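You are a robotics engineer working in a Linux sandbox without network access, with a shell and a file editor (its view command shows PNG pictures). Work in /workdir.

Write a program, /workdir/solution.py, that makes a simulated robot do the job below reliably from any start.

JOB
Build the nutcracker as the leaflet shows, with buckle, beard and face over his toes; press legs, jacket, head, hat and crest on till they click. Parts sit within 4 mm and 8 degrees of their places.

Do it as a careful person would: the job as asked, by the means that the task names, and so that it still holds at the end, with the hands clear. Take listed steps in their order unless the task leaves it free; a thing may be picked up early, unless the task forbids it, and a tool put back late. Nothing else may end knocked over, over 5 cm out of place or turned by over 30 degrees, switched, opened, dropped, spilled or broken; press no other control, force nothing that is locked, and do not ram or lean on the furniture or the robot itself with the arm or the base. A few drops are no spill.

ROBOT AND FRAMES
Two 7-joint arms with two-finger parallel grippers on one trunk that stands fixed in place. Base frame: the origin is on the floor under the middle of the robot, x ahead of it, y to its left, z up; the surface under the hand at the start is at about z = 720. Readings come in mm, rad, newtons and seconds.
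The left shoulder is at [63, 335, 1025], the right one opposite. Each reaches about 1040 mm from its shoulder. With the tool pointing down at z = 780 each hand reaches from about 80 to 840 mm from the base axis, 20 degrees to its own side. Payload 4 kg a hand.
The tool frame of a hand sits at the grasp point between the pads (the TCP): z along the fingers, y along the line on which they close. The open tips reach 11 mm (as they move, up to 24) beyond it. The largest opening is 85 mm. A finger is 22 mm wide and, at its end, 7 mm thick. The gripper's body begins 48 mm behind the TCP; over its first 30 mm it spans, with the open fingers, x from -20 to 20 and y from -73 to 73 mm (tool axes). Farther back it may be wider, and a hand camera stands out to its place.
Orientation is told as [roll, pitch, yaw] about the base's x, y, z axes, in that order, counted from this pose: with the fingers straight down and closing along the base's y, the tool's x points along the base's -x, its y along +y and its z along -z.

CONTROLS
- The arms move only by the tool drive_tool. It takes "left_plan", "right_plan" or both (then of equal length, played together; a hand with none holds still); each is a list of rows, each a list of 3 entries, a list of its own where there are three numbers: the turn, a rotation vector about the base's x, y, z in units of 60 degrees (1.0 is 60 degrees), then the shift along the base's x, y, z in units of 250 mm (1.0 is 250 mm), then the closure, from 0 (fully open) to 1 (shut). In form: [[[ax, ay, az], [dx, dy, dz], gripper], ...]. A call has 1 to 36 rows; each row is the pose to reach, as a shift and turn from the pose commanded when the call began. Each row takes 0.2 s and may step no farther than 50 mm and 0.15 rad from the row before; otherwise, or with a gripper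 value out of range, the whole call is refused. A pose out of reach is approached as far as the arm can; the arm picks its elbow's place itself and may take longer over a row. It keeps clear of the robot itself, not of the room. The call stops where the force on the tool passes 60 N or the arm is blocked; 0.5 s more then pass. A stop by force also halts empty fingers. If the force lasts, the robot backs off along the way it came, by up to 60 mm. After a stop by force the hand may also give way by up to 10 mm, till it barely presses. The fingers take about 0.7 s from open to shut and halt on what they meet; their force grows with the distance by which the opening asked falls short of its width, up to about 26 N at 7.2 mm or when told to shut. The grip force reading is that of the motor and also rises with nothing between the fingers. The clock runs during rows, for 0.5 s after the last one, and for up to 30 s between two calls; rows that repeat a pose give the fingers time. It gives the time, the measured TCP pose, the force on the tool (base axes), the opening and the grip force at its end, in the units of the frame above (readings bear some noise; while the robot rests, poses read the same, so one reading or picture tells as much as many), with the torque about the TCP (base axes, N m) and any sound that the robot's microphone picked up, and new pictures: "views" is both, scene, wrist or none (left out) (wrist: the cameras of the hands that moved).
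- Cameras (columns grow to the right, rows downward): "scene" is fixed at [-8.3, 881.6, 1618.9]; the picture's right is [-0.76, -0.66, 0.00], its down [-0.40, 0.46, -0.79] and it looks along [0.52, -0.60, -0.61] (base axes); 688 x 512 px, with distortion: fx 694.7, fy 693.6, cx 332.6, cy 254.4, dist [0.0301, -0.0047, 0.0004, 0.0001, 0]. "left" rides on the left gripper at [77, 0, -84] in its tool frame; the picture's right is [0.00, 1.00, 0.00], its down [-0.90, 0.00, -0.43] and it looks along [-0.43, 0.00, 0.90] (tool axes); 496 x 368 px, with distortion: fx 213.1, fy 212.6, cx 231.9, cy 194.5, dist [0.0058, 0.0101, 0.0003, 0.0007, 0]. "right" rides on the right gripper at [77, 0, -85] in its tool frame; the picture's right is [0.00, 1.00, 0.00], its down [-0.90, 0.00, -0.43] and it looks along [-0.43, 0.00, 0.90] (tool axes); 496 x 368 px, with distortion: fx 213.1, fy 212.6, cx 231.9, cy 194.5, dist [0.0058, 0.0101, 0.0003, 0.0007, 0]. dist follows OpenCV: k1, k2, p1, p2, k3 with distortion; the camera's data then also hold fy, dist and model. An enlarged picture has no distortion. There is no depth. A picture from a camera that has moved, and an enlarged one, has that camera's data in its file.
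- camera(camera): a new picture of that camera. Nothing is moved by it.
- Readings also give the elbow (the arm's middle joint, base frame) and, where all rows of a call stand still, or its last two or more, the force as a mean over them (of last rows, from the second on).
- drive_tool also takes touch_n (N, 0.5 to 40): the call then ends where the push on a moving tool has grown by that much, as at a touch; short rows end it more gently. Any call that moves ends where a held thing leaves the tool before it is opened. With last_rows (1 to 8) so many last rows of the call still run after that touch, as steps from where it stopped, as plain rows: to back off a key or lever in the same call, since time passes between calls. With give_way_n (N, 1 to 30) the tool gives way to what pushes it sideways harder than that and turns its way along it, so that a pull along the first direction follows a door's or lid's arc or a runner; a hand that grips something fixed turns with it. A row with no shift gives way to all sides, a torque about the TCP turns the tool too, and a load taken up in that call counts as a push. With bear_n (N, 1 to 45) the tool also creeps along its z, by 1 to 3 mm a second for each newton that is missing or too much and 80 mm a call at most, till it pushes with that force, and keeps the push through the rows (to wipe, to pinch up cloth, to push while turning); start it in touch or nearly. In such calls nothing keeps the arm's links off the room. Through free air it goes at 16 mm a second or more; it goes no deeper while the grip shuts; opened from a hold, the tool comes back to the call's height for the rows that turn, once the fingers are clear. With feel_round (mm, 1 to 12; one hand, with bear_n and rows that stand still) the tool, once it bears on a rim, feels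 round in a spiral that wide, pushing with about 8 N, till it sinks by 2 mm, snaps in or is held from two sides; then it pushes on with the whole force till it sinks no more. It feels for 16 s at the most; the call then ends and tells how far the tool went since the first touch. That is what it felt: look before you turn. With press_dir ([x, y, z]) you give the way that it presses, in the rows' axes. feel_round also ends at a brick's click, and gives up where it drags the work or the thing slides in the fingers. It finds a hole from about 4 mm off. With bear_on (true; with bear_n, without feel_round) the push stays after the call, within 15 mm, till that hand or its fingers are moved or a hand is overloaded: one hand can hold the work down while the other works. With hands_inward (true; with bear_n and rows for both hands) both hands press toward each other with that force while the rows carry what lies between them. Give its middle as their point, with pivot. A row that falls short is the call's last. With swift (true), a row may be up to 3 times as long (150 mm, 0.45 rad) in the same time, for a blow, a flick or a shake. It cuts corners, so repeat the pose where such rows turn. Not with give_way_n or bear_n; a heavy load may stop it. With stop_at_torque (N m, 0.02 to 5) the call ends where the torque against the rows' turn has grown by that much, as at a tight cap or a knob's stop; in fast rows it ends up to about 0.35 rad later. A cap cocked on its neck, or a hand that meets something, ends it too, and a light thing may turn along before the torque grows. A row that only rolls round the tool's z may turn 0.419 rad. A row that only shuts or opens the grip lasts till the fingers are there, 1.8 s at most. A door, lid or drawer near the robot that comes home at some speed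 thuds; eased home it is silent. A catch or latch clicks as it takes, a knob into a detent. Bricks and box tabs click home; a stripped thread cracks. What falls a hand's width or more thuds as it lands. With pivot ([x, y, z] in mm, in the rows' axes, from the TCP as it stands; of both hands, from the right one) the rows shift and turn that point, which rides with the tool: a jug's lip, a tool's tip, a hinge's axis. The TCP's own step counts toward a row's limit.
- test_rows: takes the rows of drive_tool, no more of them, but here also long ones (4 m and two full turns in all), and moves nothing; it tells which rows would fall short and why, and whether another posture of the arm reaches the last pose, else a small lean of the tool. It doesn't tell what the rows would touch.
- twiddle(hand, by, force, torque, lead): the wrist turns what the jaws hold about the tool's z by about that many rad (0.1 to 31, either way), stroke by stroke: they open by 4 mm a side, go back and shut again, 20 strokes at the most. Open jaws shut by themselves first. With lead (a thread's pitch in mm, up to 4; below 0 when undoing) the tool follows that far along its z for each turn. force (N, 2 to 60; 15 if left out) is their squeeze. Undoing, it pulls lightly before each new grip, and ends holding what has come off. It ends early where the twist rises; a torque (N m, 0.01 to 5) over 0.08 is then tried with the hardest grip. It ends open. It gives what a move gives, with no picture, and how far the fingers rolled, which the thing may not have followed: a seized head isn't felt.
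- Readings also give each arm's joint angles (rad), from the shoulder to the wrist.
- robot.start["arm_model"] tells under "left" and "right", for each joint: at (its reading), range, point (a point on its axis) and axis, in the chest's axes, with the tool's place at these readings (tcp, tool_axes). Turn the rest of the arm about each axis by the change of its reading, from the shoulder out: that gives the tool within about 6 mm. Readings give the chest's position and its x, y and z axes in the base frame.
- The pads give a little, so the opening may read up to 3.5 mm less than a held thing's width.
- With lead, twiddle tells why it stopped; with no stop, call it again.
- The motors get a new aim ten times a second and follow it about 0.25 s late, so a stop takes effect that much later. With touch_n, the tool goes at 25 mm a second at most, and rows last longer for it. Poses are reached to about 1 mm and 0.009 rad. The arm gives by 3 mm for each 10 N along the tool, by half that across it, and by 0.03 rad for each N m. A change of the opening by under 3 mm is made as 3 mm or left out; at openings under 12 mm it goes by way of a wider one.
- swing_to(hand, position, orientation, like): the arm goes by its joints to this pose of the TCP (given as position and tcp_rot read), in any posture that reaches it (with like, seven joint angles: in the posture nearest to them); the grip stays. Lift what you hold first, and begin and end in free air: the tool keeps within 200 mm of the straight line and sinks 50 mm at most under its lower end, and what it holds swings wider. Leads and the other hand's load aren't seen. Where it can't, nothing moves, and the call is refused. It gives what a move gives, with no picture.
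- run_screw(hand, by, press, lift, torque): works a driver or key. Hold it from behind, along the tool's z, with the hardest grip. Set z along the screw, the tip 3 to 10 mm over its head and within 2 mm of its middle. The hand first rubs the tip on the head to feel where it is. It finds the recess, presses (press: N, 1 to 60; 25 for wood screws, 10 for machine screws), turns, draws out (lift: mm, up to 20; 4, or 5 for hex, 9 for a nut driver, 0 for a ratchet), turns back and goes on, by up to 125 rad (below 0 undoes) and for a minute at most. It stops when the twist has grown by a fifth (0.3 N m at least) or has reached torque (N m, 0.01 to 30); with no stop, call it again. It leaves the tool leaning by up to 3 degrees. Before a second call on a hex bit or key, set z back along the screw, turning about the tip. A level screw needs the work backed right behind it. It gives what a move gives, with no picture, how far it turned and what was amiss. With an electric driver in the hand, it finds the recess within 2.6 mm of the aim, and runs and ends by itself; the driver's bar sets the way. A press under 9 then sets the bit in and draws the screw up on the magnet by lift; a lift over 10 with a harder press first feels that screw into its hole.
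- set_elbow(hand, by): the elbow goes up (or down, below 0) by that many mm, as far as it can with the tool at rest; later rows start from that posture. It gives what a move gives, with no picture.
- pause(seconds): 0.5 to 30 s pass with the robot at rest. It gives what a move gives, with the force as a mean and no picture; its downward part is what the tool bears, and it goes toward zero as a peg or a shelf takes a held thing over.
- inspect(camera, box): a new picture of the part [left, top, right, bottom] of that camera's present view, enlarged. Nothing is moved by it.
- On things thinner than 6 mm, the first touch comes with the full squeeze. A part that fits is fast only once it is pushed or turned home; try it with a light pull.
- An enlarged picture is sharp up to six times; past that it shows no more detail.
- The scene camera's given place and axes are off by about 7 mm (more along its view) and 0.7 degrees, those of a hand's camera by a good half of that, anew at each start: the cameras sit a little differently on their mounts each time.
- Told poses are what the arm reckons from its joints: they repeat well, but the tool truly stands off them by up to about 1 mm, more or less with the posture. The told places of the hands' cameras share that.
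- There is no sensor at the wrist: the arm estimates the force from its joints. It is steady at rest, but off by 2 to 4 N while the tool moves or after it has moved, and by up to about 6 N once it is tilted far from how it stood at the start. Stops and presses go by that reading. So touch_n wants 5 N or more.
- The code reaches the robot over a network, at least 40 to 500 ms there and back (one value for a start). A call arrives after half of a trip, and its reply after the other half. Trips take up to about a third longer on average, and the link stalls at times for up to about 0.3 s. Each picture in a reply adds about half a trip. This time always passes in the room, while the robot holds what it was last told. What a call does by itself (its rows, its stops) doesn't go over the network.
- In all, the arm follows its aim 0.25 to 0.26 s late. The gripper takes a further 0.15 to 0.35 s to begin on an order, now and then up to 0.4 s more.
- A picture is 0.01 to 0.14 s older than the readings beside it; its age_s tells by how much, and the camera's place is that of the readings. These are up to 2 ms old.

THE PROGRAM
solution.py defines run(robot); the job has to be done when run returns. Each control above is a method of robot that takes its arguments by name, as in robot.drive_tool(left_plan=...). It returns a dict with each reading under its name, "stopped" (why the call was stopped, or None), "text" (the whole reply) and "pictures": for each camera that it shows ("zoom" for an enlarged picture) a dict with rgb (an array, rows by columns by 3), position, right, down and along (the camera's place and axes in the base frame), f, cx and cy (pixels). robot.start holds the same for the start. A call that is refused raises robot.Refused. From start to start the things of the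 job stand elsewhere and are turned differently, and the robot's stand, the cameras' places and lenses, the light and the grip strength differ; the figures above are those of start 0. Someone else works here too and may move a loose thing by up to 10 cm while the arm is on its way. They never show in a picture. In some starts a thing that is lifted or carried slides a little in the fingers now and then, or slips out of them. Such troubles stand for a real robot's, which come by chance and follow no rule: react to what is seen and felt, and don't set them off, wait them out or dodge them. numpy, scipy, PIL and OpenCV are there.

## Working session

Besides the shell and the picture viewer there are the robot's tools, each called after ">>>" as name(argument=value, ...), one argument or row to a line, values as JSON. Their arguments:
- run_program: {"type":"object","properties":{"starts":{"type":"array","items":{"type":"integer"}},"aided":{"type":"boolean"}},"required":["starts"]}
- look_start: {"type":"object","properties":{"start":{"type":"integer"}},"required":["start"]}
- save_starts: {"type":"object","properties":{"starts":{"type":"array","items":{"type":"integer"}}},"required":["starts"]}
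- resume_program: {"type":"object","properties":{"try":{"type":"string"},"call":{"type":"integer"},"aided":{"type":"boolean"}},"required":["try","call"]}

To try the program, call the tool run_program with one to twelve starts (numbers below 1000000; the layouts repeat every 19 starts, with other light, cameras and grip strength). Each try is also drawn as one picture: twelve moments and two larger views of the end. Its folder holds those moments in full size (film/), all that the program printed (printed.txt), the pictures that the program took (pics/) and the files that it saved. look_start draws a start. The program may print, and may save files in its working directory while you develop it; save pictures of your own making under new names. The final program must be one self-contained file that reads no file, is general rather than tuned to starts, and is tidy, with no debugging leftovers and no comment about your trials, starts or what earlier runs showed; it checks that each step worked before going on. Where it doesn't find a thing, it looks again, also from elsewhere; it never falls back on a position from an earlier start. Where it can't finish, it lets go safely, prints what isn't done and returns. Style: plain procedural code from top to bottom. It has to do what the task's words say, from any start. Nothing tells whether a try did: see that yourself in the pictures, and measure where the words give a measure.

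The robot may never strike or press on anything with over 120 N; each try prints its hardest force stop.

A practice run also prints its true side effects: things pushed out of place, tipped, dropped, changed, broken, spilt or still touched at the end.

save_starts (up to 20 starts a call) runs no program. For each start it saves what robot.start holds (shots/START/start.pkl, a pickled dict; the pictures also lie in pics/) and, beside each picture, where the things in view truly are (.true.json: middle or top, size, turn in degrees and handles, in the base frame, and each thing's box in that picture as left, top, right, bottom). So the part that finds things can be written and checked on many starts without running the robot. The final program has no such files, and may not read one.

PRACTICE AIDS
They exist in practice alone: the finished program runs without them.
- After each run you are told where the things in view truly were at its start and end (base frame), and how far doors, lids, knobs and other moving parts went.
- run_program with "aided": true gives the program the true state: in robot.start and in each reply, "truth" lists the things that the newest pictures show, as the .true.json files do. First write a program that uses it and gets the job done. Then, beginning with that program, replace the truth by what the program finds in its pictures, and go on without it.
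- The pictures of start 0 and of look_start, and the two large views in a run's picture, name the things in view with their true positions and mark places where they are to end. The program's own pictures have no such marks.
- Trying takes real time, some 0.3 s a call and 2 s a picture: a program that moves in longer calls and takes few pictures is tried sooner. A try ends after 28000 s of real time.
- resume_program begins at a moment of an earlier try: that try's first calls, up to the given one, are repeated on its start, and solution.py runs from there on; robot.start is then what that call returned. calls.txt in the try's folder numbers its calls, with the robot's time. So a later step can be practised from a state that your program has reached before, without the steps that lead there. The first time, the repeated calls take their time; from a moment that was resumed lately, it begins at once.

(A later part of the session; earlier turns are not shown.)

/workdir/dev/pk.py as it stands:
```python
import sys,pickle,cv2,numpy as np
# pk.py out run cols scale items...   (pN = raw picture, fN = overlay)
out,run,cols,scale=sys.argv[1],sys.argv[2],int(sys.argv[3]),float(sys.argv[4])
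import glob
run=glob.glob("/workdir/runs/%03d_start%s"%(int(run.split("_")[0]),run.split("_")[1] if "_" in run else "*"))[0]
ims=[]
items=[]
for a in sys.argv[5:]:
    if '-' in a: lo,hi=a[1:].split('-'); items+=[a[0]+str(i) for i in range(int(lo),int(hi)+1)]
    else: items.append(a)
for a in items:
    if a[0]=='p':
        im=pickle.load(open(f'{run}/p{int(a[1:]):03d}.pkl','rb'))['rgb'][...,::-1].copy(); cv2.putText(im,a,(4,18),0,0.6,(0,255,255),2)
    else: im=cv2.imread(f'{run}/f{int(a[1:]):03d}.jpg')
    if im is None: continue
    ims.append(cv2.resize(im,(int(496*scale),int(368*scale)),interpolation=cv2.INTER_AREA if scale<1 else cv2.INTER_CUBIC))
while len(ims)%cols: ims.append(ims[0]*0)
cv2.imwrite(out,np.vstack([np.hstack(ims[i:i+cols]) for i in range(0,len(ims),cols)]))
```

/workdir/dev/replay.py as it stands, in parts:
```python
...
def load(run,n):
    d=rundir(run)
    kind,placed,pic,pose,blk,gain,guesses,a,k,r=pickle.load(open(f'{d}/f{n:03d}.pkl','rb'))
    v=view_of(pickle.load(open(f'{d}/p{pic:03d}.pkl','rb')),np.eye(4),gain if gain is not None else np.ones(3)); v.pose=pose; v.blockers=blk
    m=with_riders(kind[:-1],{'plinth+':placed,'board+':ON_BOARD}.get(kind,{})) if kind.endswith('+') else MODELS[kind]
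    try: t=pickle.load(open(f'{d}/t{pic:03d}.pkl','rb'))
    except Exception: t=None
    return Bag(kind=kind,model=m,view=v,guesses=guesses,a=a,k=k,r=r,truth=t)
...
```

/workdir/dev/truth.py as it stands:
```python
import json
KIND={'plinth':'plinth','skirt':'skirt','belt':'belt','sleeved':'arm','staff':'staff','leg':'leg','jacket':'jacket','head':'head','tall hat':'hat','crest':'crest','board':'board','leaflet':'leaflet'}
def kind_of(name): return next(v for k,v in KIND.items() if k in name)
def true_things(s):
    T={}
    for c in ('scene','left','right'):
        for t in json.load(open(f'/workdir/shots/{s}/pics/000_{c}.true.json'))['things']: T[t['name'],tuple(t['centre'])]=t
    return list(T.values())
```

```bash
cd /workdir && cat src/d_look.py
```

```text
# ---------------------------------------------------------------- looking for things

SURE, LIKELY = 0.75, 0.62
ALIKE = {'leg': 1, 'hat': 1, 'crest': 1, 'staff': 1, 'skirt': 90}       # degrees after which a part looks the same
ROLL_STEP = {'leg': 360, 'hat': 360, 'crest': 360, 'staff': 360, 'skirt': 30, 'jacket': 22.5, 'head': 30, 'arm': 45}
TELLTALE = {'plinth': ('green', 30), 'leg': ('gold', 6), 'skirt': ('red', 15), 'belt': ('gold', 4), 'jacket': ('red', 20),
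            'arm': ('red', 9), 'head': ('skin', 13), 'hat': ('blue', 15), 'crest': ('gold', 6),
            'staff': ('gold', 7)}       # a colour and the size of its patch
HANG = 3       # degrees by which an arm hangs inward
ON_BOARD = {'leg 1': shift(60, -85, 21), 'leg 2': shift(60, -25, 21), 'belt': shift(-45, 5, 21),
            'staff': shift(-40, -55, 5), 'arm 1': shift(33.3, 75, 110) @ turn('y', HANG),
            'arm 2': shift(-33.3, 75, 110) @ turn('z', 180) @ turn('y', HANG)}
LOOSE = ['hat', 'jacket', 'skirt', 'head', 'crest']


def blockers(hand, pose, point, radius, without):
    """The solids of the hand, its load and the other things that could stand between its camera and the point."""
    gap = reading(hand, 'finger_gap')
    normals = np.repeat(np.eye(3), 2, 0) * np.tile([-1, 1], 3)[:, None]
    solids = [np.c_[normals, box * np.tile([-1, 1], 3)] for box in hand_boxes(gap)[:5]]
    solids = moved_solids(solids, pose) + moved_solids(solids[:3], pose @ np.diag([1, -1, 1, 1]))
    eye = apply(pose, hand.mount[:3, 3])
    line = np.linspace(eye, point, 30)
    for name, where in JOB.poses.items():
        model, where = model_of(name), pose @ hand.hold if name == hand.load else where
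        if name not in without and norm(line - apply(where, model.middle)).min() < model.radius + radius:
            solids += moved_solids(model.solids, where)
    return solids


def snap(hand, points=None, margin=0, without=()):
    """A picture from the hand's camera, enlarged to the points and so many mm round them."""
    lens = hand.lens
    lens.pose = tool(hand) @ hand.mount @ hand.eye_error
    middle = half = lens.size / 2
    if points is not None:
        pixels, local = project(lens, points)
        extent = np.ptp(pixels, axis=0) + 2 * margin * lens.f / max(local[:, 2].min(), 50)
        half = half * np.clip(max(extent / lens.size), 1 / 6, 1)
        middle = np.clip((pixels.min(0) + pixels.max(0)) / 2, half, lens.size - half)
    reply = JOB.robot.inspect(camera=hand.name, box=np.r_[middle - half, middle + half].round().astype(int).tolist())
    view = view_of(reply['pictures']['zoom'], hand.eye_error, hand.gain)
    if points is not None:
        view.blockers = blockers(hand, tool(hand), points.mean(0), norm(np.ptp(points, axis=0)) / 2, without)
    return view


def ray(view, pixels):
    return np.concatenate([(pixels - view.centre) / view.f, np.ones_like(pixels[..., :1])], -1) @ view.pose[:3, :3].T


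def at_height(view, pixels, height):
    rays = ray(view, pixels)
    return view.pose[:3, 3] + rays * (height - view.pose[2, 3]) / np.minimum(rays[..., 2:], -1e-3)


def support(name, point):
    """The height of what a loose thing would rest on at this point."""
    for base, half, height in (('board', (85, 115), 21), ('plinth', (65, 47), 24)):
        if name in STEPS and base in JOB.poses:
            if (np.abs(apply(inverse(JOB.poses[base]), point)[:2]) < half).all():
                return JOB.table + height
    return JOB.table


def resting_poses(name):
    """Every way in which the thing can rest on the plane z = 0 about the origin."""
    kind = kind_of(name)
    if kind == 'leaflet':
        return [turn('z', yaw) for yaw in range(-130, -49, 4)]
    step = 5 if kind in ('board', 'plinth', 'staff') else 10
    standing = [] if kind in ('arm', 'staff') else [0] if ALIKE.get(kind) == 1 else range(0, ALIKE.get(kind, 360), step)
    rolls = np.arange(0, 360 if kind != 'skirt' else 90, ROLL_STEP[kind]) if kind in ROLL_STEP else []
    lies = [pose for roll in rolls for pose in lying(kind, roll)[:1 + (name in JOB.fallen)]]
    return ([turn('z', yaw) for yaw in standing]
            + [turn('z', yaw) @ pose for pose in lies for yaw in range(0, 360, step if len(lies) < 4 else 15)])


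def nearest_alike(name, pose, old, view):
    """Of the poses in which the part looks the same in this view, the one turned least from the old one."""
    step = 1 if faceless(name, apply(inverse(pose), view.pose[:3, 3])) else ALIKE.get(kind_of(name), 360)
    offset = old[:3, :3].T @ pose[:3, :3]
    angle = np.degrees(np.arctan2(offset[0, 1] - offset[1, 0], offset[0, 0] + offset[1, 1]))
    return pose @ turn('z', step * round(angle / step))


def about(point, rotation):
    return shift(point) @ rotation @ shift(-point)


def rest_slack(name):
    lean = {'arm': 2.5, 'staff': 1.5, 'leg': 0.6}.get(kind_of(name), 0.3)
    return 5, 5, 1.0 if lean > 1 else 0.3, lean, lean, 8


def patches(name, view):
    """Pixels at which the thing's telltale colour stands out on the table, the strongest first."""
    colour, size = TELLTALE[kind_of(name)]
    pixels = np.float32(np.dstack(np.meshgrid(*map(np.arange, view.size))))
    ground = at_height(view, pixels, JOB.table + 20)
    weight = np.float32((np.abs(ground[..., :2] - [735, 50]) < [255, 750]).all(-1))
    for other, pose in sorted(JOB.poses.items(), key=lambda item: item[0] != 'board'):
        if other not in (name, 'plinth') and all(other != hand.load for hand in HANDS.values()):
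            outline, local = project(view, apply(pose, model_of(other).corners))
            if local[:, 2].min() > 20:
                hull = cv2.convexHull(np.int32(outline.round()))
                fade = (0.4 if colour in ('gold', 'skin') else 1) if other == 'board' else 0
                cv2.fillConvexPoly(weight, hull, fade)
                cv2.polylines(weight, [hull], True, fade, 5)
    spread = size / pixel_size(view, at_height(view, view.centre, JOB.table))
    like = view.like[..., COLOURS.index(colour)] * (ramp(view.rgb.max(2), 70, 170) if colour in ('gold', 'skin') else 1)
    strength = cv2.GaussianBlur(like * weight, (0, 0), spread) - cv2.GaussianBlur(like * (weight > 0), (0, 0), 3 * spread)
    peaks = np.argwhere((strength == maximum_filter(strength, int(4 * spread) + 3)) & (strength > 0.03))
    return np.float64(sorted(peaks, key=lambda peak: -strength[tuple(peak)])).reshape(-1, 2)[:6, ::-1]


def leads(name, model, view):
    """The poses of the thing that best agree with a wide picture, each with its rough score."""
    rests = resting_poses(name)
    if kind_of(name) not in TELLTALE:
        spots = np.array([[750, y, JOB.table] for y in range(-600, 601, 200)])
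        return [best_shifts(model, view, [shift(spot) @ pose for pose in rests], (200, 110, 0), 10)[0]
                for spot in spots[in_picture(view, spots)]]
    colour, size = TELLTALE[kind_of(name)]
    rests = rests[::1 + len(rests) // 150]
    marks = [apply(pose, model_of(name).skin[model_of(name).colour == COLOURS.index(colour)].mean(0)) for pose in rests]
    found = []
    for pixel in patches(name, view):
        floor = support(name, at_height(view, pixel, JOB.table + 30))
        guesses = [shift(at_height(view, pixel, floor + mark[2]) - mark) @ pose for pose, mark in zip(rests, marks)]
        found.append(best_shifts(model, view, guesses, (10 + size, 10 + size, 0), 2 + size / 10)[0])
    return found


def find(name, overviews):
    """Looks closely at the best leads in these (hand, picture) pairs. Tells whether the thing is there."""
    riders = riders_of(name)
    model, rests = with_riders(name, riders), resting_poses(name)
    ranked = sorted(((score, pose, hand) for hand, view in overviews for pose, score in leads(name, model, view)),
                    key=lambda lead: -lead[0])
    if name in riders_of('board'):
        ranked = [(2, JOB.poses[name], hand) for hand, view in overviews if in_picture(view, JOB.poses[name][:3, 3])] + ranked
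    best, size = Bag(quality=0), model_of(name).radius
    for score, pose, hand in ranked[:4]:
        if best.quality > SURE and score < 0.9 * ranked[0][0]:
            break
        view = snap(hand, apply(pose, model.corners), 15 + size / 5, without=[name, *riders])
        hub = model_of(name).middle * UP
        under = shift(*apply(pose, hub)[:2], support(name, apply(pose, hub)))
        guesses = [pose] + [under @ rest for rest in rests if size < 100]
        fit = locate(model, view, guesses, (8 + size / 10, 8 + size / 10, 0), 1 + size / 40,
                     rest_slack(name) if size < 100 else (10, 10, 2, 0.3, 0.3, 8), tries=6)
        best = max(best, fit, key=lambda option: option.quality)
    if best.quality > LIKELY:
        set_pose(name, best.pose)
    return best.quality > LIKELY


def with_riders(name, riders):
    """One model of a thing and all that sits on it."""
    return merged([(model_of(name), np.eye(4))] + [(model_of(rider), place) for rider, place in riders.items()])


def overview(hand, y, x=575, tilt=28):
    """A wide picture of the table from above its near edge, or None where the hand can't get there."""
    pose = shift(x, y, 1025) @ turn('y', -tilt) @ turn('z', 180) @ DOWN
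    if hand.load is None:
        hand.opening = 85
    if clearance(hand, pose[None], 85, obstacles(hand.load), hand.load is not None)[0] > 15 and travel(hand, pose):
        return snap(hand)


def search_for(name):
    """Looks for the thing all over the table, from one place after another."""
    if name in riders_of('board'):
        search_for('board')
    last = JOB.poses.get(name, np.eye(4))[1, 3]
    stands = [(hand, y * hand.side, x, tilt) for hand in HANDS.values()
              for y, x, tilt in ((300, 575, 28), (80, 540, 30), (440, 650, 28), (200, 650, 18))]
    for hand, y, x, tilt in sorted(stands, key=lambda stand: abs(stand[1] - last) + 2 * stand[2] + 300 * bool(stand[0].load)):
        view = overview(hand, y, x, tilt)
        if view and find(name, [(hand, view)]):
            return
    raise GiveUp(f'the {name} is nowhere to be seen')


def balance(hand, view):
    """Takes the camera's colour cast from the grey of the table."""
    spots = np.mgrid[580:900:8, -500:600:8, :1].reshape(3, -1).T + JOB.table * UP
    colours = sample(view.rgb, project(view, spots[in_picture(view, spots)])[0])
    grey = colours[(np.ptp(colours, axis=1) < 0.3 * colours.max(1)) & (colours.max(1) > 30)]
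    hand.gain = np.median(grey / grey.mean(1, keepdims=True), axis=0) ** 0.85
    view.like = likeness(view.rgb / hand.gain)


def survey(names):
    views = [(hand, overview(hand, 300 * hand.side)) for hand in HANDS.values()]
    views = [(hand, view) for hand, view in views if view]
    for hand, view in views:
        balance(hand, view)
    for name in names:
        if not find(name, views):
            search_for(name)
            return survey(names[names.index(name) + 1:])


def viewpoints(hand, point, distance):
    """Tool poses whose camera has the point at this distance, clear of the fingers."""
    out = point - hand.shoulder
    outward = np.degrees(np.arctan2(out[1], out[0]))
    spot = apply(hand.mount, distance * unit(np.array([0, -0.12, 1])))
    return np.array([shift(point) @ turn('z', outward + side) @ turn('y', -tilt) @ turn('z', roll) @ DOWN @ shift(-spot)
                     for side, tilt in [(0, 0), (0, 20), (0, 40), (-50, 25), (50, 25), (-30, 45), (30, 45)]
                     for roll in range(0, 360, 20)])


def solve_eye(hand, shots, marks):
    """Fits the camera's true seat on the hand, and the plinth's place, to where its marks were seen."""
    start = JOB.poses['plinth']

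    def unpack(x):
        return frame(spin(x[3:6] / 500), x[:3]), start @ frame(spin(x[9] / 100 * UP), x[6:9])

    def misses(x):
        eye_error, plinth = unpack(x)
        out = [x[:6] / 5, [plinth[2, 3] - JOB.table]]
        for view, pixels in shots:
            view.pose = view.told @ eye_error
            seen, local = project(view, apply(plinth, marks))
            out.append(((seen - pixels) * local[:, 2:] / view.f / 0.3).ravel())
        return np.concatenate(out)

    result = least_squares(misses, np.zeros(10), loss='soft_l1')
    hand.eye_error, plinth = unpack(result.x)
    set_pose('plinth', plinth)
    return np.abs(result.fun[7:]).mean() * 0.3


def calibrate(hand):
    """Measures how the camera truly sits on the hand, from pictures of the plinth taken from different sides."""
    model = MODELS['plinth']
    marks = np.array([[x, y, 23] for x in (-65, 65) for y in (-47, 47)] + [[0, 0, 36]])
    shots, tried = [], []
    for distance in (250, 200, 260, 190, 230, 210, 250, 200, 240, 220, 200, 250):
        plinth = JOB.poses['plinth']
        centre = apply(plinth, 24 * UP)
        poses = viewpoints(hand, centre, distance)
        looks = unit(centre - (poses @ hand.mount)[:, :3, 3])
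        cost = effort(hand, poses) + 4 * ramp(-looks[:, 2], 0.8, 0.6)
        for earlier, look in tried:
            cost += 2 * ramp(np.sum(poses[:, :3, :3] * earlier[:3, :3], (1, 2)), 1.5, 3) + ramp(looks @ look, 0.75, 1)
        cost += 0.2 * ramp(np.sum(poses[:, :3, :3] * tool(hand)[:3, :3], (1, 2)), 3, -1)
        cost[(clearance(hand, poses, 85, obstacles()) < 30) | (above_table(poses, hand_boxes(85)) < 100)] = np.inf
        best = cost.argmin()
        tried.append((poses[best], looks[best]))
        if np.isinf(cost[best]) or not travel(hand, poses[best]):
            continue
        view = snap(hand, apply(plinth, model.corners), 16, without=['plinth'])
        guesses = [plinth @ turn('z', yaw) for yaw in (-4, 0, 4)]
        fit = locate(model, view, guesses, (15, 15, 9), 3, (10, 10, 10, 2, 2, 5), np.eye(3))
        if fit.quality < LIKELY:
            search_for('plinth')
            shots = []
            continue
        pose = refine(model, fit.pose, view, np.eye(3), np.array([10, 10, 10, 3, 3, 3]), 1)
        shots.append((view, project(view, apply(pose, marks))[0]))
        if solve_eye(hand, shots, marks) > 0.7:
            shots = shots[-1:]
            solve_eye(hand, shots, marks)
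        if len(shots) == 5:
            return JOB.poses['plinth'][2, 3]
    raise GiveUp(f'the {hand.name} camera could not be measured in')


def faceless(name, eye):
    """Whether this is the head and an eye at this point of its frame sees only hair, which doesn't tell its turn."""
    return name == 'head' and unit(eye - 25 * UP)[1] > 0.25


def stand_to_see(hand, name, pose, sides):
    """Takes the camera to where it sees a part at this pose from about one of these sides. Tells whether it got there."""
    middle = model_of(name).middle
    poses = viewpoints(hand, apply(pose, middle), 170 + 1.2 * model_of(name).radius)
    eyes = unit(apply(inverse(pose), (poses @ hand.mount)[:, :3, 3]) - middle)
    astray = norm(eyes[:, None] - unit(np.array(sides, float))).min(1)
    cost = effort(hand, poses) + 3 * astray + 0.3 * ramp(np.sum(poses[:, :3, :3] * tool(hand)[:3, :3], (1, 2)), 3, -1)
    cost[(clearance(hand, poses, hand.opening, obstacles()) < 25) | (astray > 0.9)] = np.inf
    return any(np.isfinite(cost[i]) and travel(hand, poses[i]) for i in np.argsort(cost)[:6])


def simplest_fit(model, view, axes, *trials):
    """Of several searches, each given as (guesses, span, slack), the first that explains the picture about as well as any."""
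    best = Bag(quality=-1)
    for guesses, span, slack in trials:
        if best.quality < 0.86:
            fit = locate(model, view, guesses, span, 1.5, slack, axes, keep=len(trials[0][0]))
            best = fit if fit.quality > best.quality + 0.06 else best
    return best


def look_at_board(hand):
    model, old = MODELS['board'], JOB.poses['board']
    view = snap(hand, apply(old, model.corners), 15, without=['board'])
    guesses = [old @ turn('z', yaw) for yaw in (0, -3, 3)]
    fit = locate(model, view, guesses, (12, 12, 0), 1.5, (6, 6, 0.3, 0.15, 0.15, 3), keep=3)
    if fit.quality > LIKELY:
        set_pose('board', fit.pose)


def look_at_part(hand, name, thorough):
    """Measures a resting part from where the hand stands. Tells whether it is about where it was thought to be.

    The thin staff tells little of how far off it is, so the board is measured in its stead while it stands there.
    """
    model, old = model_of(name), JOB.poses[name]
    socketed = name == 'staff' and name in riders_of('board')
    if socketed and thorough:
        look_at_board(hand)
    middle = apply(old, model.middle * UP)
    span = 12 if thorough else 6
    view = snap(hand, apply(old, model.corners), span + 3, without=[name])
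    guesses = [about(middle, turn('z', yaw)) @ old for yaw in (0, -6, 6)]
    fit = locate(model, view, guesses, (span, span, 0), 1.5, rest_slack(name))
    if thorough and (name in LOOSE + ['belt'] or old[2, 2] < 0.7 or fit.quality < SURE):
        under = shift(middle[0], middle[1], support(name, middle))
        others = [under @ pose for pose in resting_poses(name) if (pose[2, 2] > 0.7) == (old[2, 2] > 0.7) or fit.quality < SURE]
        fit = locate(model, view, guesses + others, (span, span, 0), 2, rest_slack(name), tries=6)
    if fit.quality > LIKELY:
        JOB.poses[name] = nearest_alike(name, JOB.poses[name] if socketed and fit.pose[2, 2] > 0.7 else fit.pose, old, view)
    return fit.quality > LIKELY


def look_at_load(hand, lean=0):
    """Measures how the part sits in the fingers. Tells whether it could be made out there.

    It may be as it was, or have slid down or swung about the pads, or have shifted in any way. The staff would look
    the same after that, so it is left to the touch.
    """
    if hand.load == 'staff' or not still_held(hand):
        return still_held(hand)
    name, now = hand.load, tool(hand)
    model, old, axes = model_of(name), now @ hand.hold, now[:3, :3]
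    view = snap(hand, apply(old, model.corners), 12, without=[name])
    pads = now @ shift(0, 0, tip(reading(hand, 'finger_gap')) - 12)
    sinking = unit(axes[:, 1] * axes[2, 1] - UP)

    def swung(axis, degrees):
        return pads @ turn(axis, degrees) @ inverse(pads)

    steady = [swung('x', -lean * share) @ old for share in ((1, 0.8, 0.55, 0.3, 0) if lean else (0,))]
    slid = [shift(far * sinking) @ swung('y', swing) @ pose for pose in steady[::2]
            for far in (0, 2, 4, 6, 8, 11, 14, 18, -3, -6) for swing in sorted(range(-32, 33, 4), key=abs)]
    shifted = [swung('y', swing) @ swung(axis, degrees) @ old for swing in range(-40, 41, 10)
               for axis in 'xz' for degrees in (-20, -10, 0, 10, 20)]
    shifted += [old @ turn('z', roll) for roll in (-20, -12, -6, 6, 12, 20)]
    slack = (1, 0.7, 1, 2, 2, 1) if lean else (0.5, 0.5, 0.4, 0.5, 0.4, 0.7)
    best = simplest_fit(model, view, axes, (steady, (0, 0, 0), slack),
                        (slid, (0, 0, 0), (1, 0.7, 1.2, 2 if lean else 1, 2.5, 1)), (shifted, (12, 3, 12), (4, 2, 4, 5, 6, 5)))
    if best.quality > LIKELY:
        hand.hold = inverse(now) @ nearest_alike(name, best.pose, old, view)
    return best.quality > LIKELY


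def look_at_tip(hand, expected):
    """Where the tip of the held staff rests on the plinth, looked for in front of and behind the expected point."""
    away = unit((expected - apply(tool(hand), hand.mount[:3, 3])) * [1, 1, 0])
    axes = np.c_[away, np.cross(UP, away), UP]
    view = snap(hand, np.array([expected - 22 * away, expected + 22 * away]), 6, without=['staff', 'plinth'])
    fit = locate(MODELS['tip'], view, [frame(axes, expected)], (16, 1.5, 0), 0.5, (2, 1, 0.01, 0.1, 0.1, 0.1), axes)
    return fit.pose[:3, 3] if fit.quality > 0.55 else expected


def look_at_place(hand, name, wanted):
    """Measures a part that has been put on, from elsewhere too if it seems amiss. Gives its pose, how much too high
    it is and whether it is near enough to the wanted pose; None if it isn't seen there."""
    model, hangs, miss = model_of(name), kind_of(name) == 'arm', None
    sides = [(0.4, 1, 0.7), (0.4, -1, 0.7), (1, 0, 0.7)] if hangs else [(0.7, -1, 0.9), (-0.7, -1, 0.9)]
    middle = shift(0, 0, min(model.middle[2], 40))
    JOB.poses[name] = wanted
    for look in range(3):
        if look or hangs:
            stand_to_see(hand, name, wanted, sides)
        view = snap(hand, apply(wanted, model.corners), 12, without=[name])
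        fit = simplest_fit(model, view, np.eye(3), ([wanted], (0, 0, 0), (1.2, 1.2, 1.2, 1, 1, 2)),
                           ([shift(4 * UP) @ wanted], (4.5, 4.5, 7.5), (3, 3, 2, 2, 2, 4)))
        if fit.quality > LIKELY:
            pose = nearest_alike(name, fit.pose, wanted, view)
            off, askew = apart(pose @ middle, wanted @ middle)
            miss = Bag(pose=pose, high=(pose @ middle - wanted @ middle)[2, 3], right=off < 3.5 and askew < 7)
            if miss.right:
                break
        JOB.shunned.append((hand, tool(hand)))
    return miss


def still_held(hand):
    return reading(hand, 'finger_gap') > 4
```

```bash
cd /workdir && sed -n 88,100p src/a_shapes.py; cat dev/leaflets.json | head -c 1500; echo; cat dev/t_leaflet.py | head -40; python3 dev/pk.py /tmp/a.png 30_9 3 1.0 p1 p2 f1-4
```

```text
def pair(make, x):
    return [make(x), make(-x)]


SHAPES = {
    'leaflet': [squared('white', (210, 1.5, 0, 1.5), (210, 1.5, 265, 154.5)),
                squared('white', (210, 94, 0, 99), (210, 94, 3, 99))],
    'board': [squared('wood', (85, 115, 0), (85, 115, 20.5)),
              squared('wood', (28, 11.2, 20.5), (28, 11.2, 109.5), at=(0, 75))],
    'plinth': [squared('green', (65, 47, 0), (65, 47, 23), (64, 46, 24)),
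               turned('hole', (5.5, 24), at=(-47, -28), sides=12),
               *pair(lambda x: turned('wood', (4, 24), (4, 35.8), (2.8, 37), at=(x, 0), sides=12), 14.5),
               *pair(lambda x: turned('black', (9.5, 24), (8.7, 28.6), (6.7, 32.7), (3.6, 35.2), (0.5, 36.2),
{"0": {"name": "nutcracker leaflet", "centre": [860.0, -41.0, 853.0], "size": [420.0, 193.0, 265.0], "yaw": -91.0, "tilt": 0, "foot_top_z": [720.0, 985.0], "box": [141, 251, 413, 395]}, "1": {"centre": [872.373319824948, 67.19225027592242, 850.9768557548163], "yaw": -89.7030036002957, "tilt": 0}, "2": {"name": "nutcracker leaflet", "centre": [850.0, -78.0, 853.0], "size": [420.0, 193.0, 265.0], "yaw": -91.0, "tilt": 0, "foot_top_z": [720.0, 985.0], "box": [180, 250, 416, 395]}, "3": {"centre": [840.5668446644725, -31.01479753016443, 846.1257863083805], "yaw": -90.80268110935123, "tilt": 0}, "4": {"name": "nutcracker leaflet", "centre": [860.0, 60.0, 853.0], "size": [420.0, 193.0, 265.0], "yaw": -86.0, "tilt": 0, "foot_top_z": [720.0, 985.0], "box": [190, 244, 426, 395]}, "5": {"centre": [868.7623630994951, 42.20315827294649, 841.9170483179039], "yaw": -88.1787001105062, "tilt": 0}, "6": {"centre": [865.7210060362481, 102.51681703202577, 846.0323391455404], "yaw": -90.33188864363828, "tilt": 0}, "7": {"centre": [865, 60, 853], "yaw": -90, "tilt": 0}, "8": {"centre": [841.9575439584638, 57.489893361806224, 851.167869493949], "yaw": -89.60137320778092, "tilt": 0}, "9": {"centre": [876.1387636495735, 46.268008814036705, 847.7163634280478], "yaw": -89.43008525024412, "tilt": 0}, "10": {"centre": [872.9332170889288, 110.92916814394302, 848.186818054158], "yaw": -88.45335014836218, "tilt": 0}, "11": {"centre": [892.9296736608966, 115.48547359104487, 847.5972703078719], "yaw": -90.54
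import sys,pickle,json; sys.path.insert(0,'/workdir'); sys.path.insert(0,'/workdir/dev')
from main import *
from truth import true_things, kind_of as tk
np.set_printoptions(precision=0,suppress=True,linewidth=200)
out={}
for s in range(19):
    st=pickle.load(open(f'/workdir/shots/{s}/start.pkl','rb')); begin(Bag(start=st))
    T={tk(t['name']):t for t in true_things(s)}
    if 'leaflet' in T: out[s]=T['leaflet']; continue
    best=None
    for cam in ('scene','right'):
        v=view_of(st['pictures'][cam],np.eye(4),np.ones(3)); m=MODELS['leaflet']
        ls=sorted(leads('leaflet',m,v),key=lambda l:-l[1])[:2]
        for p,sc in ls:
            f=locate(m,v,[p],(30,30,0),6,(10,10,5,.5,.5,8))
            if best is None or f.quality>best.quality: best=f
    c=apply(best.pose,m.middle); yaw=np.degrees(np.arctan2(best.pose[1,0],best.pose[0,0]))
    out[s]=dict(centre=c.tolist(),yaw=yaw,tilt=0); print(s,round(best.quality,2),c,round(yaw))
json.dump(out,open('/workdir/dev/leaflets.json','w'))
```

View /tmp/a.png

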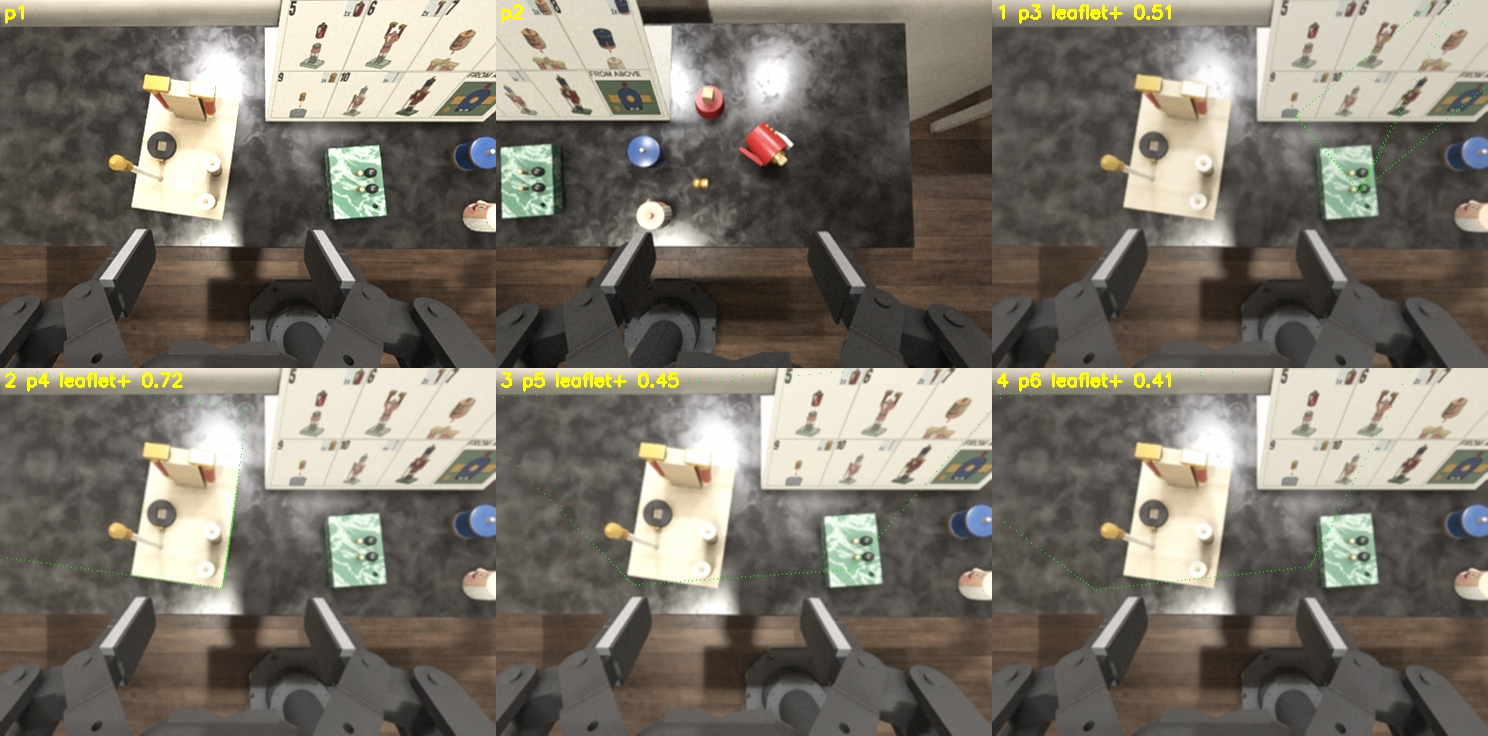

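```bash
cd /workdir && cat src/b_vision.py
```

```text
def merged(members):
    """One model from several, given as (model, pose) pairs."""
    whole = Bag(solids=[solid for model, pose in members for solid in moved_solids(model.solids, pose)])
    for key in ('edge', 'skin', 'corners'):
        setattr(whole, key, np.vstack([apply(pose, getattr(model, key)) for model, pose in members]))
    for key in ('along', 'left', 'right', 'normal'):
        setattr(whole, key, np.vstack([getattr(model, key) @ pose[:3, :3].T for model, pose in members]))
    for key in ('sharp', 'colour'):
        setattr(whole, key, np.concatenate([getattr(model, key) for model, _ in members]))
    whole.middle = (whole.corners.min(0) + whole.corners.max(0)) / 2
    return whole


def moved_solids(solids, pose):
    turned_normals = [planes[:, :3] @ pose[:3, :3].T for planes in solids]
    return [np.c_[normals, planes[:, 3] + normals @ pose[:3, 3]] for normals, planes in zip(turned_normals, solids)]


def firm_pieces(kind):
    """The pieces that bear on things; the head's hair gives."""
    return SHAPES[kind][kind == 'head':]


def lying(kind, roll):
    """The poses in which a part can lie along x on the plane z = 0, rolled by so many degrees; the most level first."""
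    model, corners = MODELS[kind], np.vstack([rings.reshape(-1, 3) for _, rings in firm_pieces(kind)])
    pitches = np.arange(-20, 80, 0.5)
    poses = [turn('y', 90 + pitch) @ turn('z', roll) for pitch in pitches]
    heights = np.array([-apply(pose, corners - model.skin.mean(0))[:, 2].min() for pose in poses])
    steady = [i for i in np.flatnonzero(heights == minimum_filter(heights, 25)) if 0 < i < len(poses) - 1]
    return [shift(*-apply(poses[i], model.middle * UP)[:2], -apply(poses[i], corners)[:, 2].min()) @ poses[i]
            for i in sorted(steady, key=lambda i: abs(pitches[i]))]


# ---------------------------------------------------------------- fitting shapes to pictures

def likeness(rgb):
    """How well each pixel agrees with each of the COLOURS, from 0 to 1."""
    hue, sat, val = cv2.split(cv2.cvtColor(np.float32(rgb / 255), cv2.COLOR_RGB2HSV))
    hue = (hue + 60) % 360 - 60

    def band(a, b, c, d):
        return ramp(hue, a, b) * ramp(hue, d, c)

    return np.float32(np.dstack([
        band(-35, -15, 10, 20) * ramp(sat, 0.15, 0.35),
        band(22, 32, 56, 72) * ramp(sat, 0.15, 0.42) * ramp(val, 0.08, 0.2),
        band(12, 25, 55, 80) * ramp(sat, 0.06, 0.16) * ramp(val, 0.15, 0.35),
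        band(2, 12, 40, 60) * ramp(sat + 0.1 * ramp(val, 0.7, 0.95), 0.12, 0.22) * ramp(sat, 0.72, 0.55) * ramp(val, 0.1, 0.35),
        band(190, 210, 240, 265) * ramp(sat, 0.13, 0.3),
        band(75, 115, 175, 200) * ramp(sat, 0.04, 0.12),
        ramp(sat, 0.4, 0.2) * ramp(val, 0.1, 0.42),
        ramp(sat * val, 0.17, 0.07) * (1 - 0.5 * ramp(val, 0.35, 0.7))]))


def view_of(picture, eye_error, gain):
    axes = Rot.from_matrix(np.c_[picture['right'], picture['down'], picture['along']]).as_matrix()
    told = frame(axes, picture['position'])
    rgb = cv2.GaussianBlur(np.float32(picture['rgb']), (0, 0), 0.8)
    return Bag(told=told, pose=told @ eye_error, f=picture['f'], centre=np.array([picture['cx'], picture['cy']]),
               size=np.array(rgb.shape[1::-1]), rgb=rgb, tone=12 * np.sqrt(rgb + 6), like=likeness(rgb / gain), blockers=[])


def project(view, points):
    """Pixels of the points, and the points in the camera's frame."""
    local = (points - view.pose[:3, 3]) @ view.pose[:3, :3]
    return view.centre + view.f * local[..., :2] / np.maximum(local[..., 2:], 1), local


def in_picture(view, points):
    pixels, local = project(view, points)
    return (pixels > 3).all(-1) & (pixels < view.size - 4).all(-1) & (local[..., 2] > 20)


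def sample(image, pixels):
    where = np.float32(pixels).reshape(len(pixels), -1, 2)
    values = cv2.remap(image, where, None, cv2.INTER_LINEAR, borderMode=cv2.BORDER_REPLICATE)
    return values.reshape(pixels.shape[:-1] + image.shape[2:])


def visible(model, pose, view, most, whole=False):
    """The edge points and skin points that the camera sees; with whole, also those outside its picture or covered."""
    eye = apply(inverse(pose), view.pose[:3, 3])
    rays = unit(eye - model.edge)
    left, right = np.sum(rays * model.left, 1), np.sum(rays * model.right, 1)
    edges = np.flatnonzero((left * right < 0) | (model.sharp & (left > 0) & (right > 0)))
    edges = edges[::1 + len(model.edge) // (4 * most)]
    skin = np.arange(0, len(model.skin), 1 + len(model.skin) // (2 * most))
    facing = np.sum(unit(eye - model.skin[skin]) * model.normal[skin], 1)
    skin, facing = skin[facing > 0.2], facing[facing > 0.2]
    points = np.vstack([model.edge[edges], model.skin[skin]])
    world = apply(pose, points)
    seen = np.ones(len(points), bool) if whole else in_picture(view, world)
    seen[seen] = ~hidden(model.solids, points[seen], eye)
    if not whole:
        seen[seen] = ~hidden(view.blockers, world[seen], view.pose[:3, 3])
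    on_edge, on_skin = seen[:len(edges)], seen[len(edges):]
    edges, skin = edges[on_edge], skin[on_skin]
    share = np.bincount(model.colour, minlength=len(COLOURS))[model.colour[skin]] / len(model.colour)
    return Bag(edge=model.edge[edges], along=model.along[edges], length=norm(np.cross(rays[edges], model.along[edges])),
               skin=model.skin[skin], colour=model.colour[skin], area=facing[on_skin] * np.minimum(share ** -0.5, 4))


def edge_normals(view, seen, pose):
    pixels, local = project(view, apply(pose, seen.edge))
    tangent = unit(project(view, apply(pose, seen.edge + 0.1 * seen.along))[0] - pixels)
    return pixels, local, tangent, np.c_[-tangent[:, 1], tangent[:, 0]]


def match_edges(view, seen, pose, reach):
    """For each edge point: how many pixels off the nearest clear edge lies, how clear it is, and how the point
    moves across it per mm along the base's axes."""
    pixels, local, tangent, normal = edge_normals(view, seen, pose)
    steps = np.arange(-np.ceil(reach) - 2, np.ceil(reach) + 2.1)
    strips = (pixels[:, None, None] + normal[:, None, None] * steps[:, None, None]
              + tangent[:, None, None] * np.array([[-2], [0], [2]]))
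    profile = sample(view.tone, strips).mean(2)
    slope = norm(profile[:, 2:] - profile[:, :-2]) / 2
    before, peak, after = slope[:, :-2], slope[:, 1:-1], slope[:, 2:]
    worth = ((peak >= before) & (peak > after)) * peak / (peak + 4) * np.exp(-(steps[2:-2] / reach) ** 2)
    best = np.arange(len(worth)), worth.argmax(1)
    before, peak, after = before[best], peak[best], after[best]
    offset = steps[2:-2][best[1]] + np.clip(0.5 * (after - before) / np.maximum(2 * peak - before - after, 1e-6), -1, 1)
    rate = view.f / local[:, 2:] * np.c_[normal, -np.sum(normal * local[:, :2], 1) / local[:, 2]]
    return offset, ramp(peak, 1, 4.5) * (worth[best] > 0), rate @ view.pose[:3, :3].T


def pixel_size(view, point):
    return project(view, point)[1][2] / view.f


def refine(model, start, view, axes, slack, reach):
    """Pulls the model's edges onto the picture's. Slack tells how far it may shift along and turn about the axes."""
    pose, hub = start, model.middle * UP
    mm = pixel_size(view, apply(pose, hub))
    to_axes = np.kron(np.eye(2), axes.T)
    stiffness = to_axes.T @ np.diag(1 / np.r_[slack[:3], np.radians(slack[3:])] ** 2) @ to_axes
    for count, span in enumerate(np.geomspace(max(reach / mm, 2), max(0.7 / mm, 1.8), 8)):
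        if count % 3 == 0:
            seen = visible(model, pose, view, 700)
        if len(seen.edge) < 12:
            break
        offset, clear, rate = match_edges(view, seen, pose, span)
        centre = apply(pose, hub)
        jacobian = np.c_[rate, np.cross(apply(pose, seen.edge) - centre, rate)]
        weight = clear * seen.length / (1 + (offset / (0.4 * span)) ** 2)
        weight *= 60 / len(weight) / max(0.25 / mm, 0.4) ** 2
        drift = np.r_[apply(start, hub) - centre, rotvec(start[:3, :3] @ pose[:3, :3].T)]
        step = np.linalg.solve(jacobian.T @ (jacobian * weight[:, None]) + stiffness,
                               jacobian.T @ (weight * offset) + stiffness @ drift)
        pose = frame(spin(step[3:]), centre + step[:3]) @ shift(-centre) @ pose
    return pose


def evidence(model, pose, view):
    """Sums of (edges met, edges in sight, colours met, colours in sight)."""
    seen = visible(model, pose, view, 1500)
    if min(len(seen.edge), len(seen.skin)) < 12:
        return np.array([0, 1, 0, 1.0])
    near = max(0.6 / pixel_size(view, apply(pose, model.middle)), 1.2)
    offset, clear, _ = match_edges(view, seen, pose, near)
    like = sample(view.like[..., :4], project(view, apply(pose, seen.skin))[0])
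    like = np.c_[like, sample(view.like[..., 4:], project(view, apply(pose, seen.skin))[0])]
    return np.array([seen.length @ (clear * ramp(np.abs(offset), 1.6 * near, 0.6 * near)), seen.length.sum(),
                     seen.area @ like[np.arange(len(like)), seen.colour], seen.area.sum()])


def ranking(sums):
    """Scores rows of evidence against each other, so that explaining more of the picture counts."""
    return ((sums[..., 0] - 0.3 * sums[..., 1]) / sums[..., 1].max()
            + (sums[..., 2] - 0.35 * sums[..., 3]) / sums[..., 3].max())


def coarse_maps(view, shrink):
    """Small pictures: edge strength in 8 directions, then likeness to each colour, inside a neutral border."""
    size = tuple(np.maximum(view.size * shrink, 8).astype(int).tolist())
    small = cv2.resize(view.tone, size, interpolation=cv2.INTER_AREA)
    gx, gy = cv2.Sobel(small, -1, 1, 0) / 8, cv2.Sobel(small, -1, 0, 1) / 8
    xx, xy, yy = (gx * gx).sum(2), (gx * gy).sum(2), (gy * gy).sum(2)
    strength, angle = ramp(np.sqrt(xx + yy), 1.5, 12) ** 0.7, np.arctan2(2 * xy, xx - yy)
    maps = [cv2.dilate(np.float32(strength * np.cos(angle - k * np.pi / 4).clip(0) ** 2), np.ones((2, 2))) for k in range(8)]
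    maps = [cv2.GaussianBlur(m, (0, 0), 0.7) for m in maps]
    maps += [cv2.resize(like, size, interpolation=cv2.INTER_AREA) for like in cv2.split(view.like)]
    return np.pad(np.array(maps), ((0, 0), (1, 1), (1, 1)), constant_values=0.3), np.array(size)


def best_shifts(model, view, guesses, span, step, axes=None):
    """Slides each guess along the axes; gives its best pose and a rough score for each, the most promising first."""
    counts = [np.arange(-(reach // step), reach // step + 1) * step for reach in span]
    offsets = np.stack(np.meshgrid(*counts), -1).reshape(-1, 3) @ (np.eye(3) if axes is None else axes).T
    maps, size = coarse_maps(view, min(1, pixel_size(view, apply(guesses[0], model.middle)) / (0.6 * step)))
    slides = np.float32(offsets @ view.pose[:3, :3])
    poses, sums = [], []
    for guess in guesses:
        seen = visible(model, guess, view, 220, whole=True)
        normal = edge_normals(view, seen, guess)[3]
        layer = np.r_[np.round(np.arctan2(normal[:, 1], normal[:, 0]) * 8 / np.pi).astype(int) % 8, 8 + seen.colour]
        local = np.float32(project(view, apply(guess, np.vstack([seen.edge, seen.skin])))[1])
        scale = np.float32(view.f) / np.maximum(local[:, 2, None] + slides[:, 2], 1)
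        u, v = [np.clip(((local[:, k, None] + slides[:, k]) * scale + np.float32(view.centre[k] + 0.5))
                        * np.float32(size[k] / view.size[k]) + 1, 0, size[k] + 1).astype(int) for k in (0, 1)]
        values = maps[layer[:, None], v, u]
        edges, colours = seen.length @ values[:len(normal)], seen.area @ values[len(normal):]
        best = np.argmax(edges / (seen.length.sum() + 1) + colours / (seen.area.sum() + 1))
        poses.append(shift(offsets[best]) @ guess)
        sums.append([edges[best], seen.length.sum(), colours[best], seen.area.sum()])
    sums = np.array(sums) + 1e-6
    return [(poses[i], sums[i, 0] / sums[i, 1] + sums[i, 2] / sums[i, 3]) for i in np.argsort(-ranking(sums))]


def locate(model, view, guesses, span, step, slack, axes=None, tries=3, keep=1):
    """The pose near one of the guesses that best explains the picture, with its quality (0 to 1).

    Span tells how far to search along each of the axes. With no axes the thing rests on a level top: then x runs
    along a lying thing, which is free to roll about it. So many first guesses as keep tells are also tried in place.
    """
    starts = []
    for pose, _ in best_shifts(model, view, guesses, span, step, axes):
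        if len(starts) < tries and all(apart(pose, other)[1] > 3 * tries for other in starts):
            starts.append(pose)
    fits = []
    for pose in guesses[:keep] + starts:
        own_axes, own_slack = axes, np.array(slack, float)
        if axes is None:
            own_axes = turn('z', np.degrees(np.arctan2(pose[1, 2], pose[0, 2])))[:3, :3]
            own_slack[3] = 20 if abs(pose[2, 2]) < 0.7 else slack[3]
        fits.append(refine(model, pose, view, own_axes, own_slack, 1.5 * step))
    sums = np.array([evidence(model, pose, view) for pose in fits])
    best = (ranking(sums) + 0.02 * (np.arange(len(fits)) == 0)).argmax()
    edges, colours = sums[best, 0] / sums[best, 1], sums[best, 2] / sums[best, 3]
    return Bag(pose=fits[best], quality=edges ** 0.6 * max(colours, ramp(edges, 0.7, 1)) ** 0.4)
```

```bash
cd /workdir && cat dev/t_leads.py | head -30; ls runs | tr '\n' ' '; ls runs/030_start9 | head -20; python3 - <<'E'
import pickle
p=pickle.load(open('/workdir/runs/030_start9/p001.pkl','rb')); print(type(p), p.keys() if hasattr(p,'keys') else [type(x) for x in p])
E
grep -n "pkl" dev/wrap.py
```

```text
import pickle,numpy as np,sys,glob,time,re
sys.path.insert(0,'/workdir'); sys.path.insert(0,'/workdir/dev')
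from main import *
from truth import true_things, kind_of as tk
np.set_printoptions(precision=2,suppress=True)
for run in sys.argv[1:]:
    s=int(run.split('start')[1])%19
    begin(Bag(start=pickle.load(open(f'/workdir/shots/{s}/start.pkl','rb'))))
    wide=[f for f in sorted(glob.glob(run+'/p*.pkl')) if pickle.load(open(f,'rb'))['f']<230][:2]
    views=[]
    for f,h in zip(wide,HANDS.values()):
        v=view_of(pickle.load(open(f,'rb')),np.eye(4),h.gain); balance(h,v); views.append(v)
    T={}
    for f in wide:
        for t in pickle.load(open(f[:-8]+'t'+f[-7:],'rb')): T[tk(t['name'])]=t
    for name in ['leaflet','board','plinth',*LOOSE]:
        t0=time.time(); m=with_riders(name,ON_BOARD if name=='board' else {})
        L=sorted([l for v in views for l in leads(name,m,v)],key=lambda l:-l[1])
        c=T.get(name,{}).get('centre',[0,0,0])
        print(run[-8:],name,f'{time.time()-t0:.1f}s',[(round(float(sc),2),int(norm((apply(p,MODELS[name].middle)-c)[:2]))) for p,sc in L[:5]])
        set_pose(name,L[0][0])
        if name=='board': JOB.poses.update({part: JOB.poses['board'] @ place for part, place in ON_BOARD.items()})
002_start0 003_start0 004_start3 005_start3 006_start0 007_start2 008_start2 009_start15 010_start0 011_start0 012_start1 012_start10 012_start3 012_start4 013_start0 014_start0 015_start0 016_start0 017_start0 017_start2 018_start0 018_start1 018_start3 019_start15 019_start18 019_start4 020_start10 020_start15 020_start4 020_start5 021_start15 022_start15 023_start15 024_start15 025_start15 026_start15 027_start15 028_start10 029_start10 030_start6 030_start7 030_start8 030_start9 calls.txt
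f001.jpg
f001.pkl
f002.jpg
f002.pkl
f003.jpg
f003.pkl
f004.jpg
f004.pkl
f005.jpg
f005.pkl
f006.jpg
f006.pkl
f007.jpg
f007.pkl
f008.jpg
f008.pkl
f009.jpg
f009.pkl
f010.jpg
<class 'dict'> dict_keys(['position', 'right', 'down', 'along', 'f', 'cx', 'cy', 'age_s', 'rgb'])
22:                _pk.dump(r['pictures']['zoom'], open(f'p{_N.pic:03d}.pkl', 'wb'))
24:                if _N.truth is not None: _pk.dump(r['truth'], open(f't{_N.pic:03d}.pkl', 'wb'))
65:    _pk.dump((kind, dict(JOB.placed), _N.pic, view.pose, view.blockers, view.gain if hasattr(view, 'gain') else None, guesses, a, k, r), open(f'f{_N.fit:03d}.pkl', 'wb'))
85:    _pk.dump((_N.call, {k: v for k, v in vars(JOB).items() if k not in ('robot', 'reply', 'grips', 'shunned')}, {h: {k: v for k, v in vars(x).items() if k != 'lens'} for h, x in HANDS.items()}), open(f"state_{name.replace(' ', '')}.pkl", 'wb'))
```

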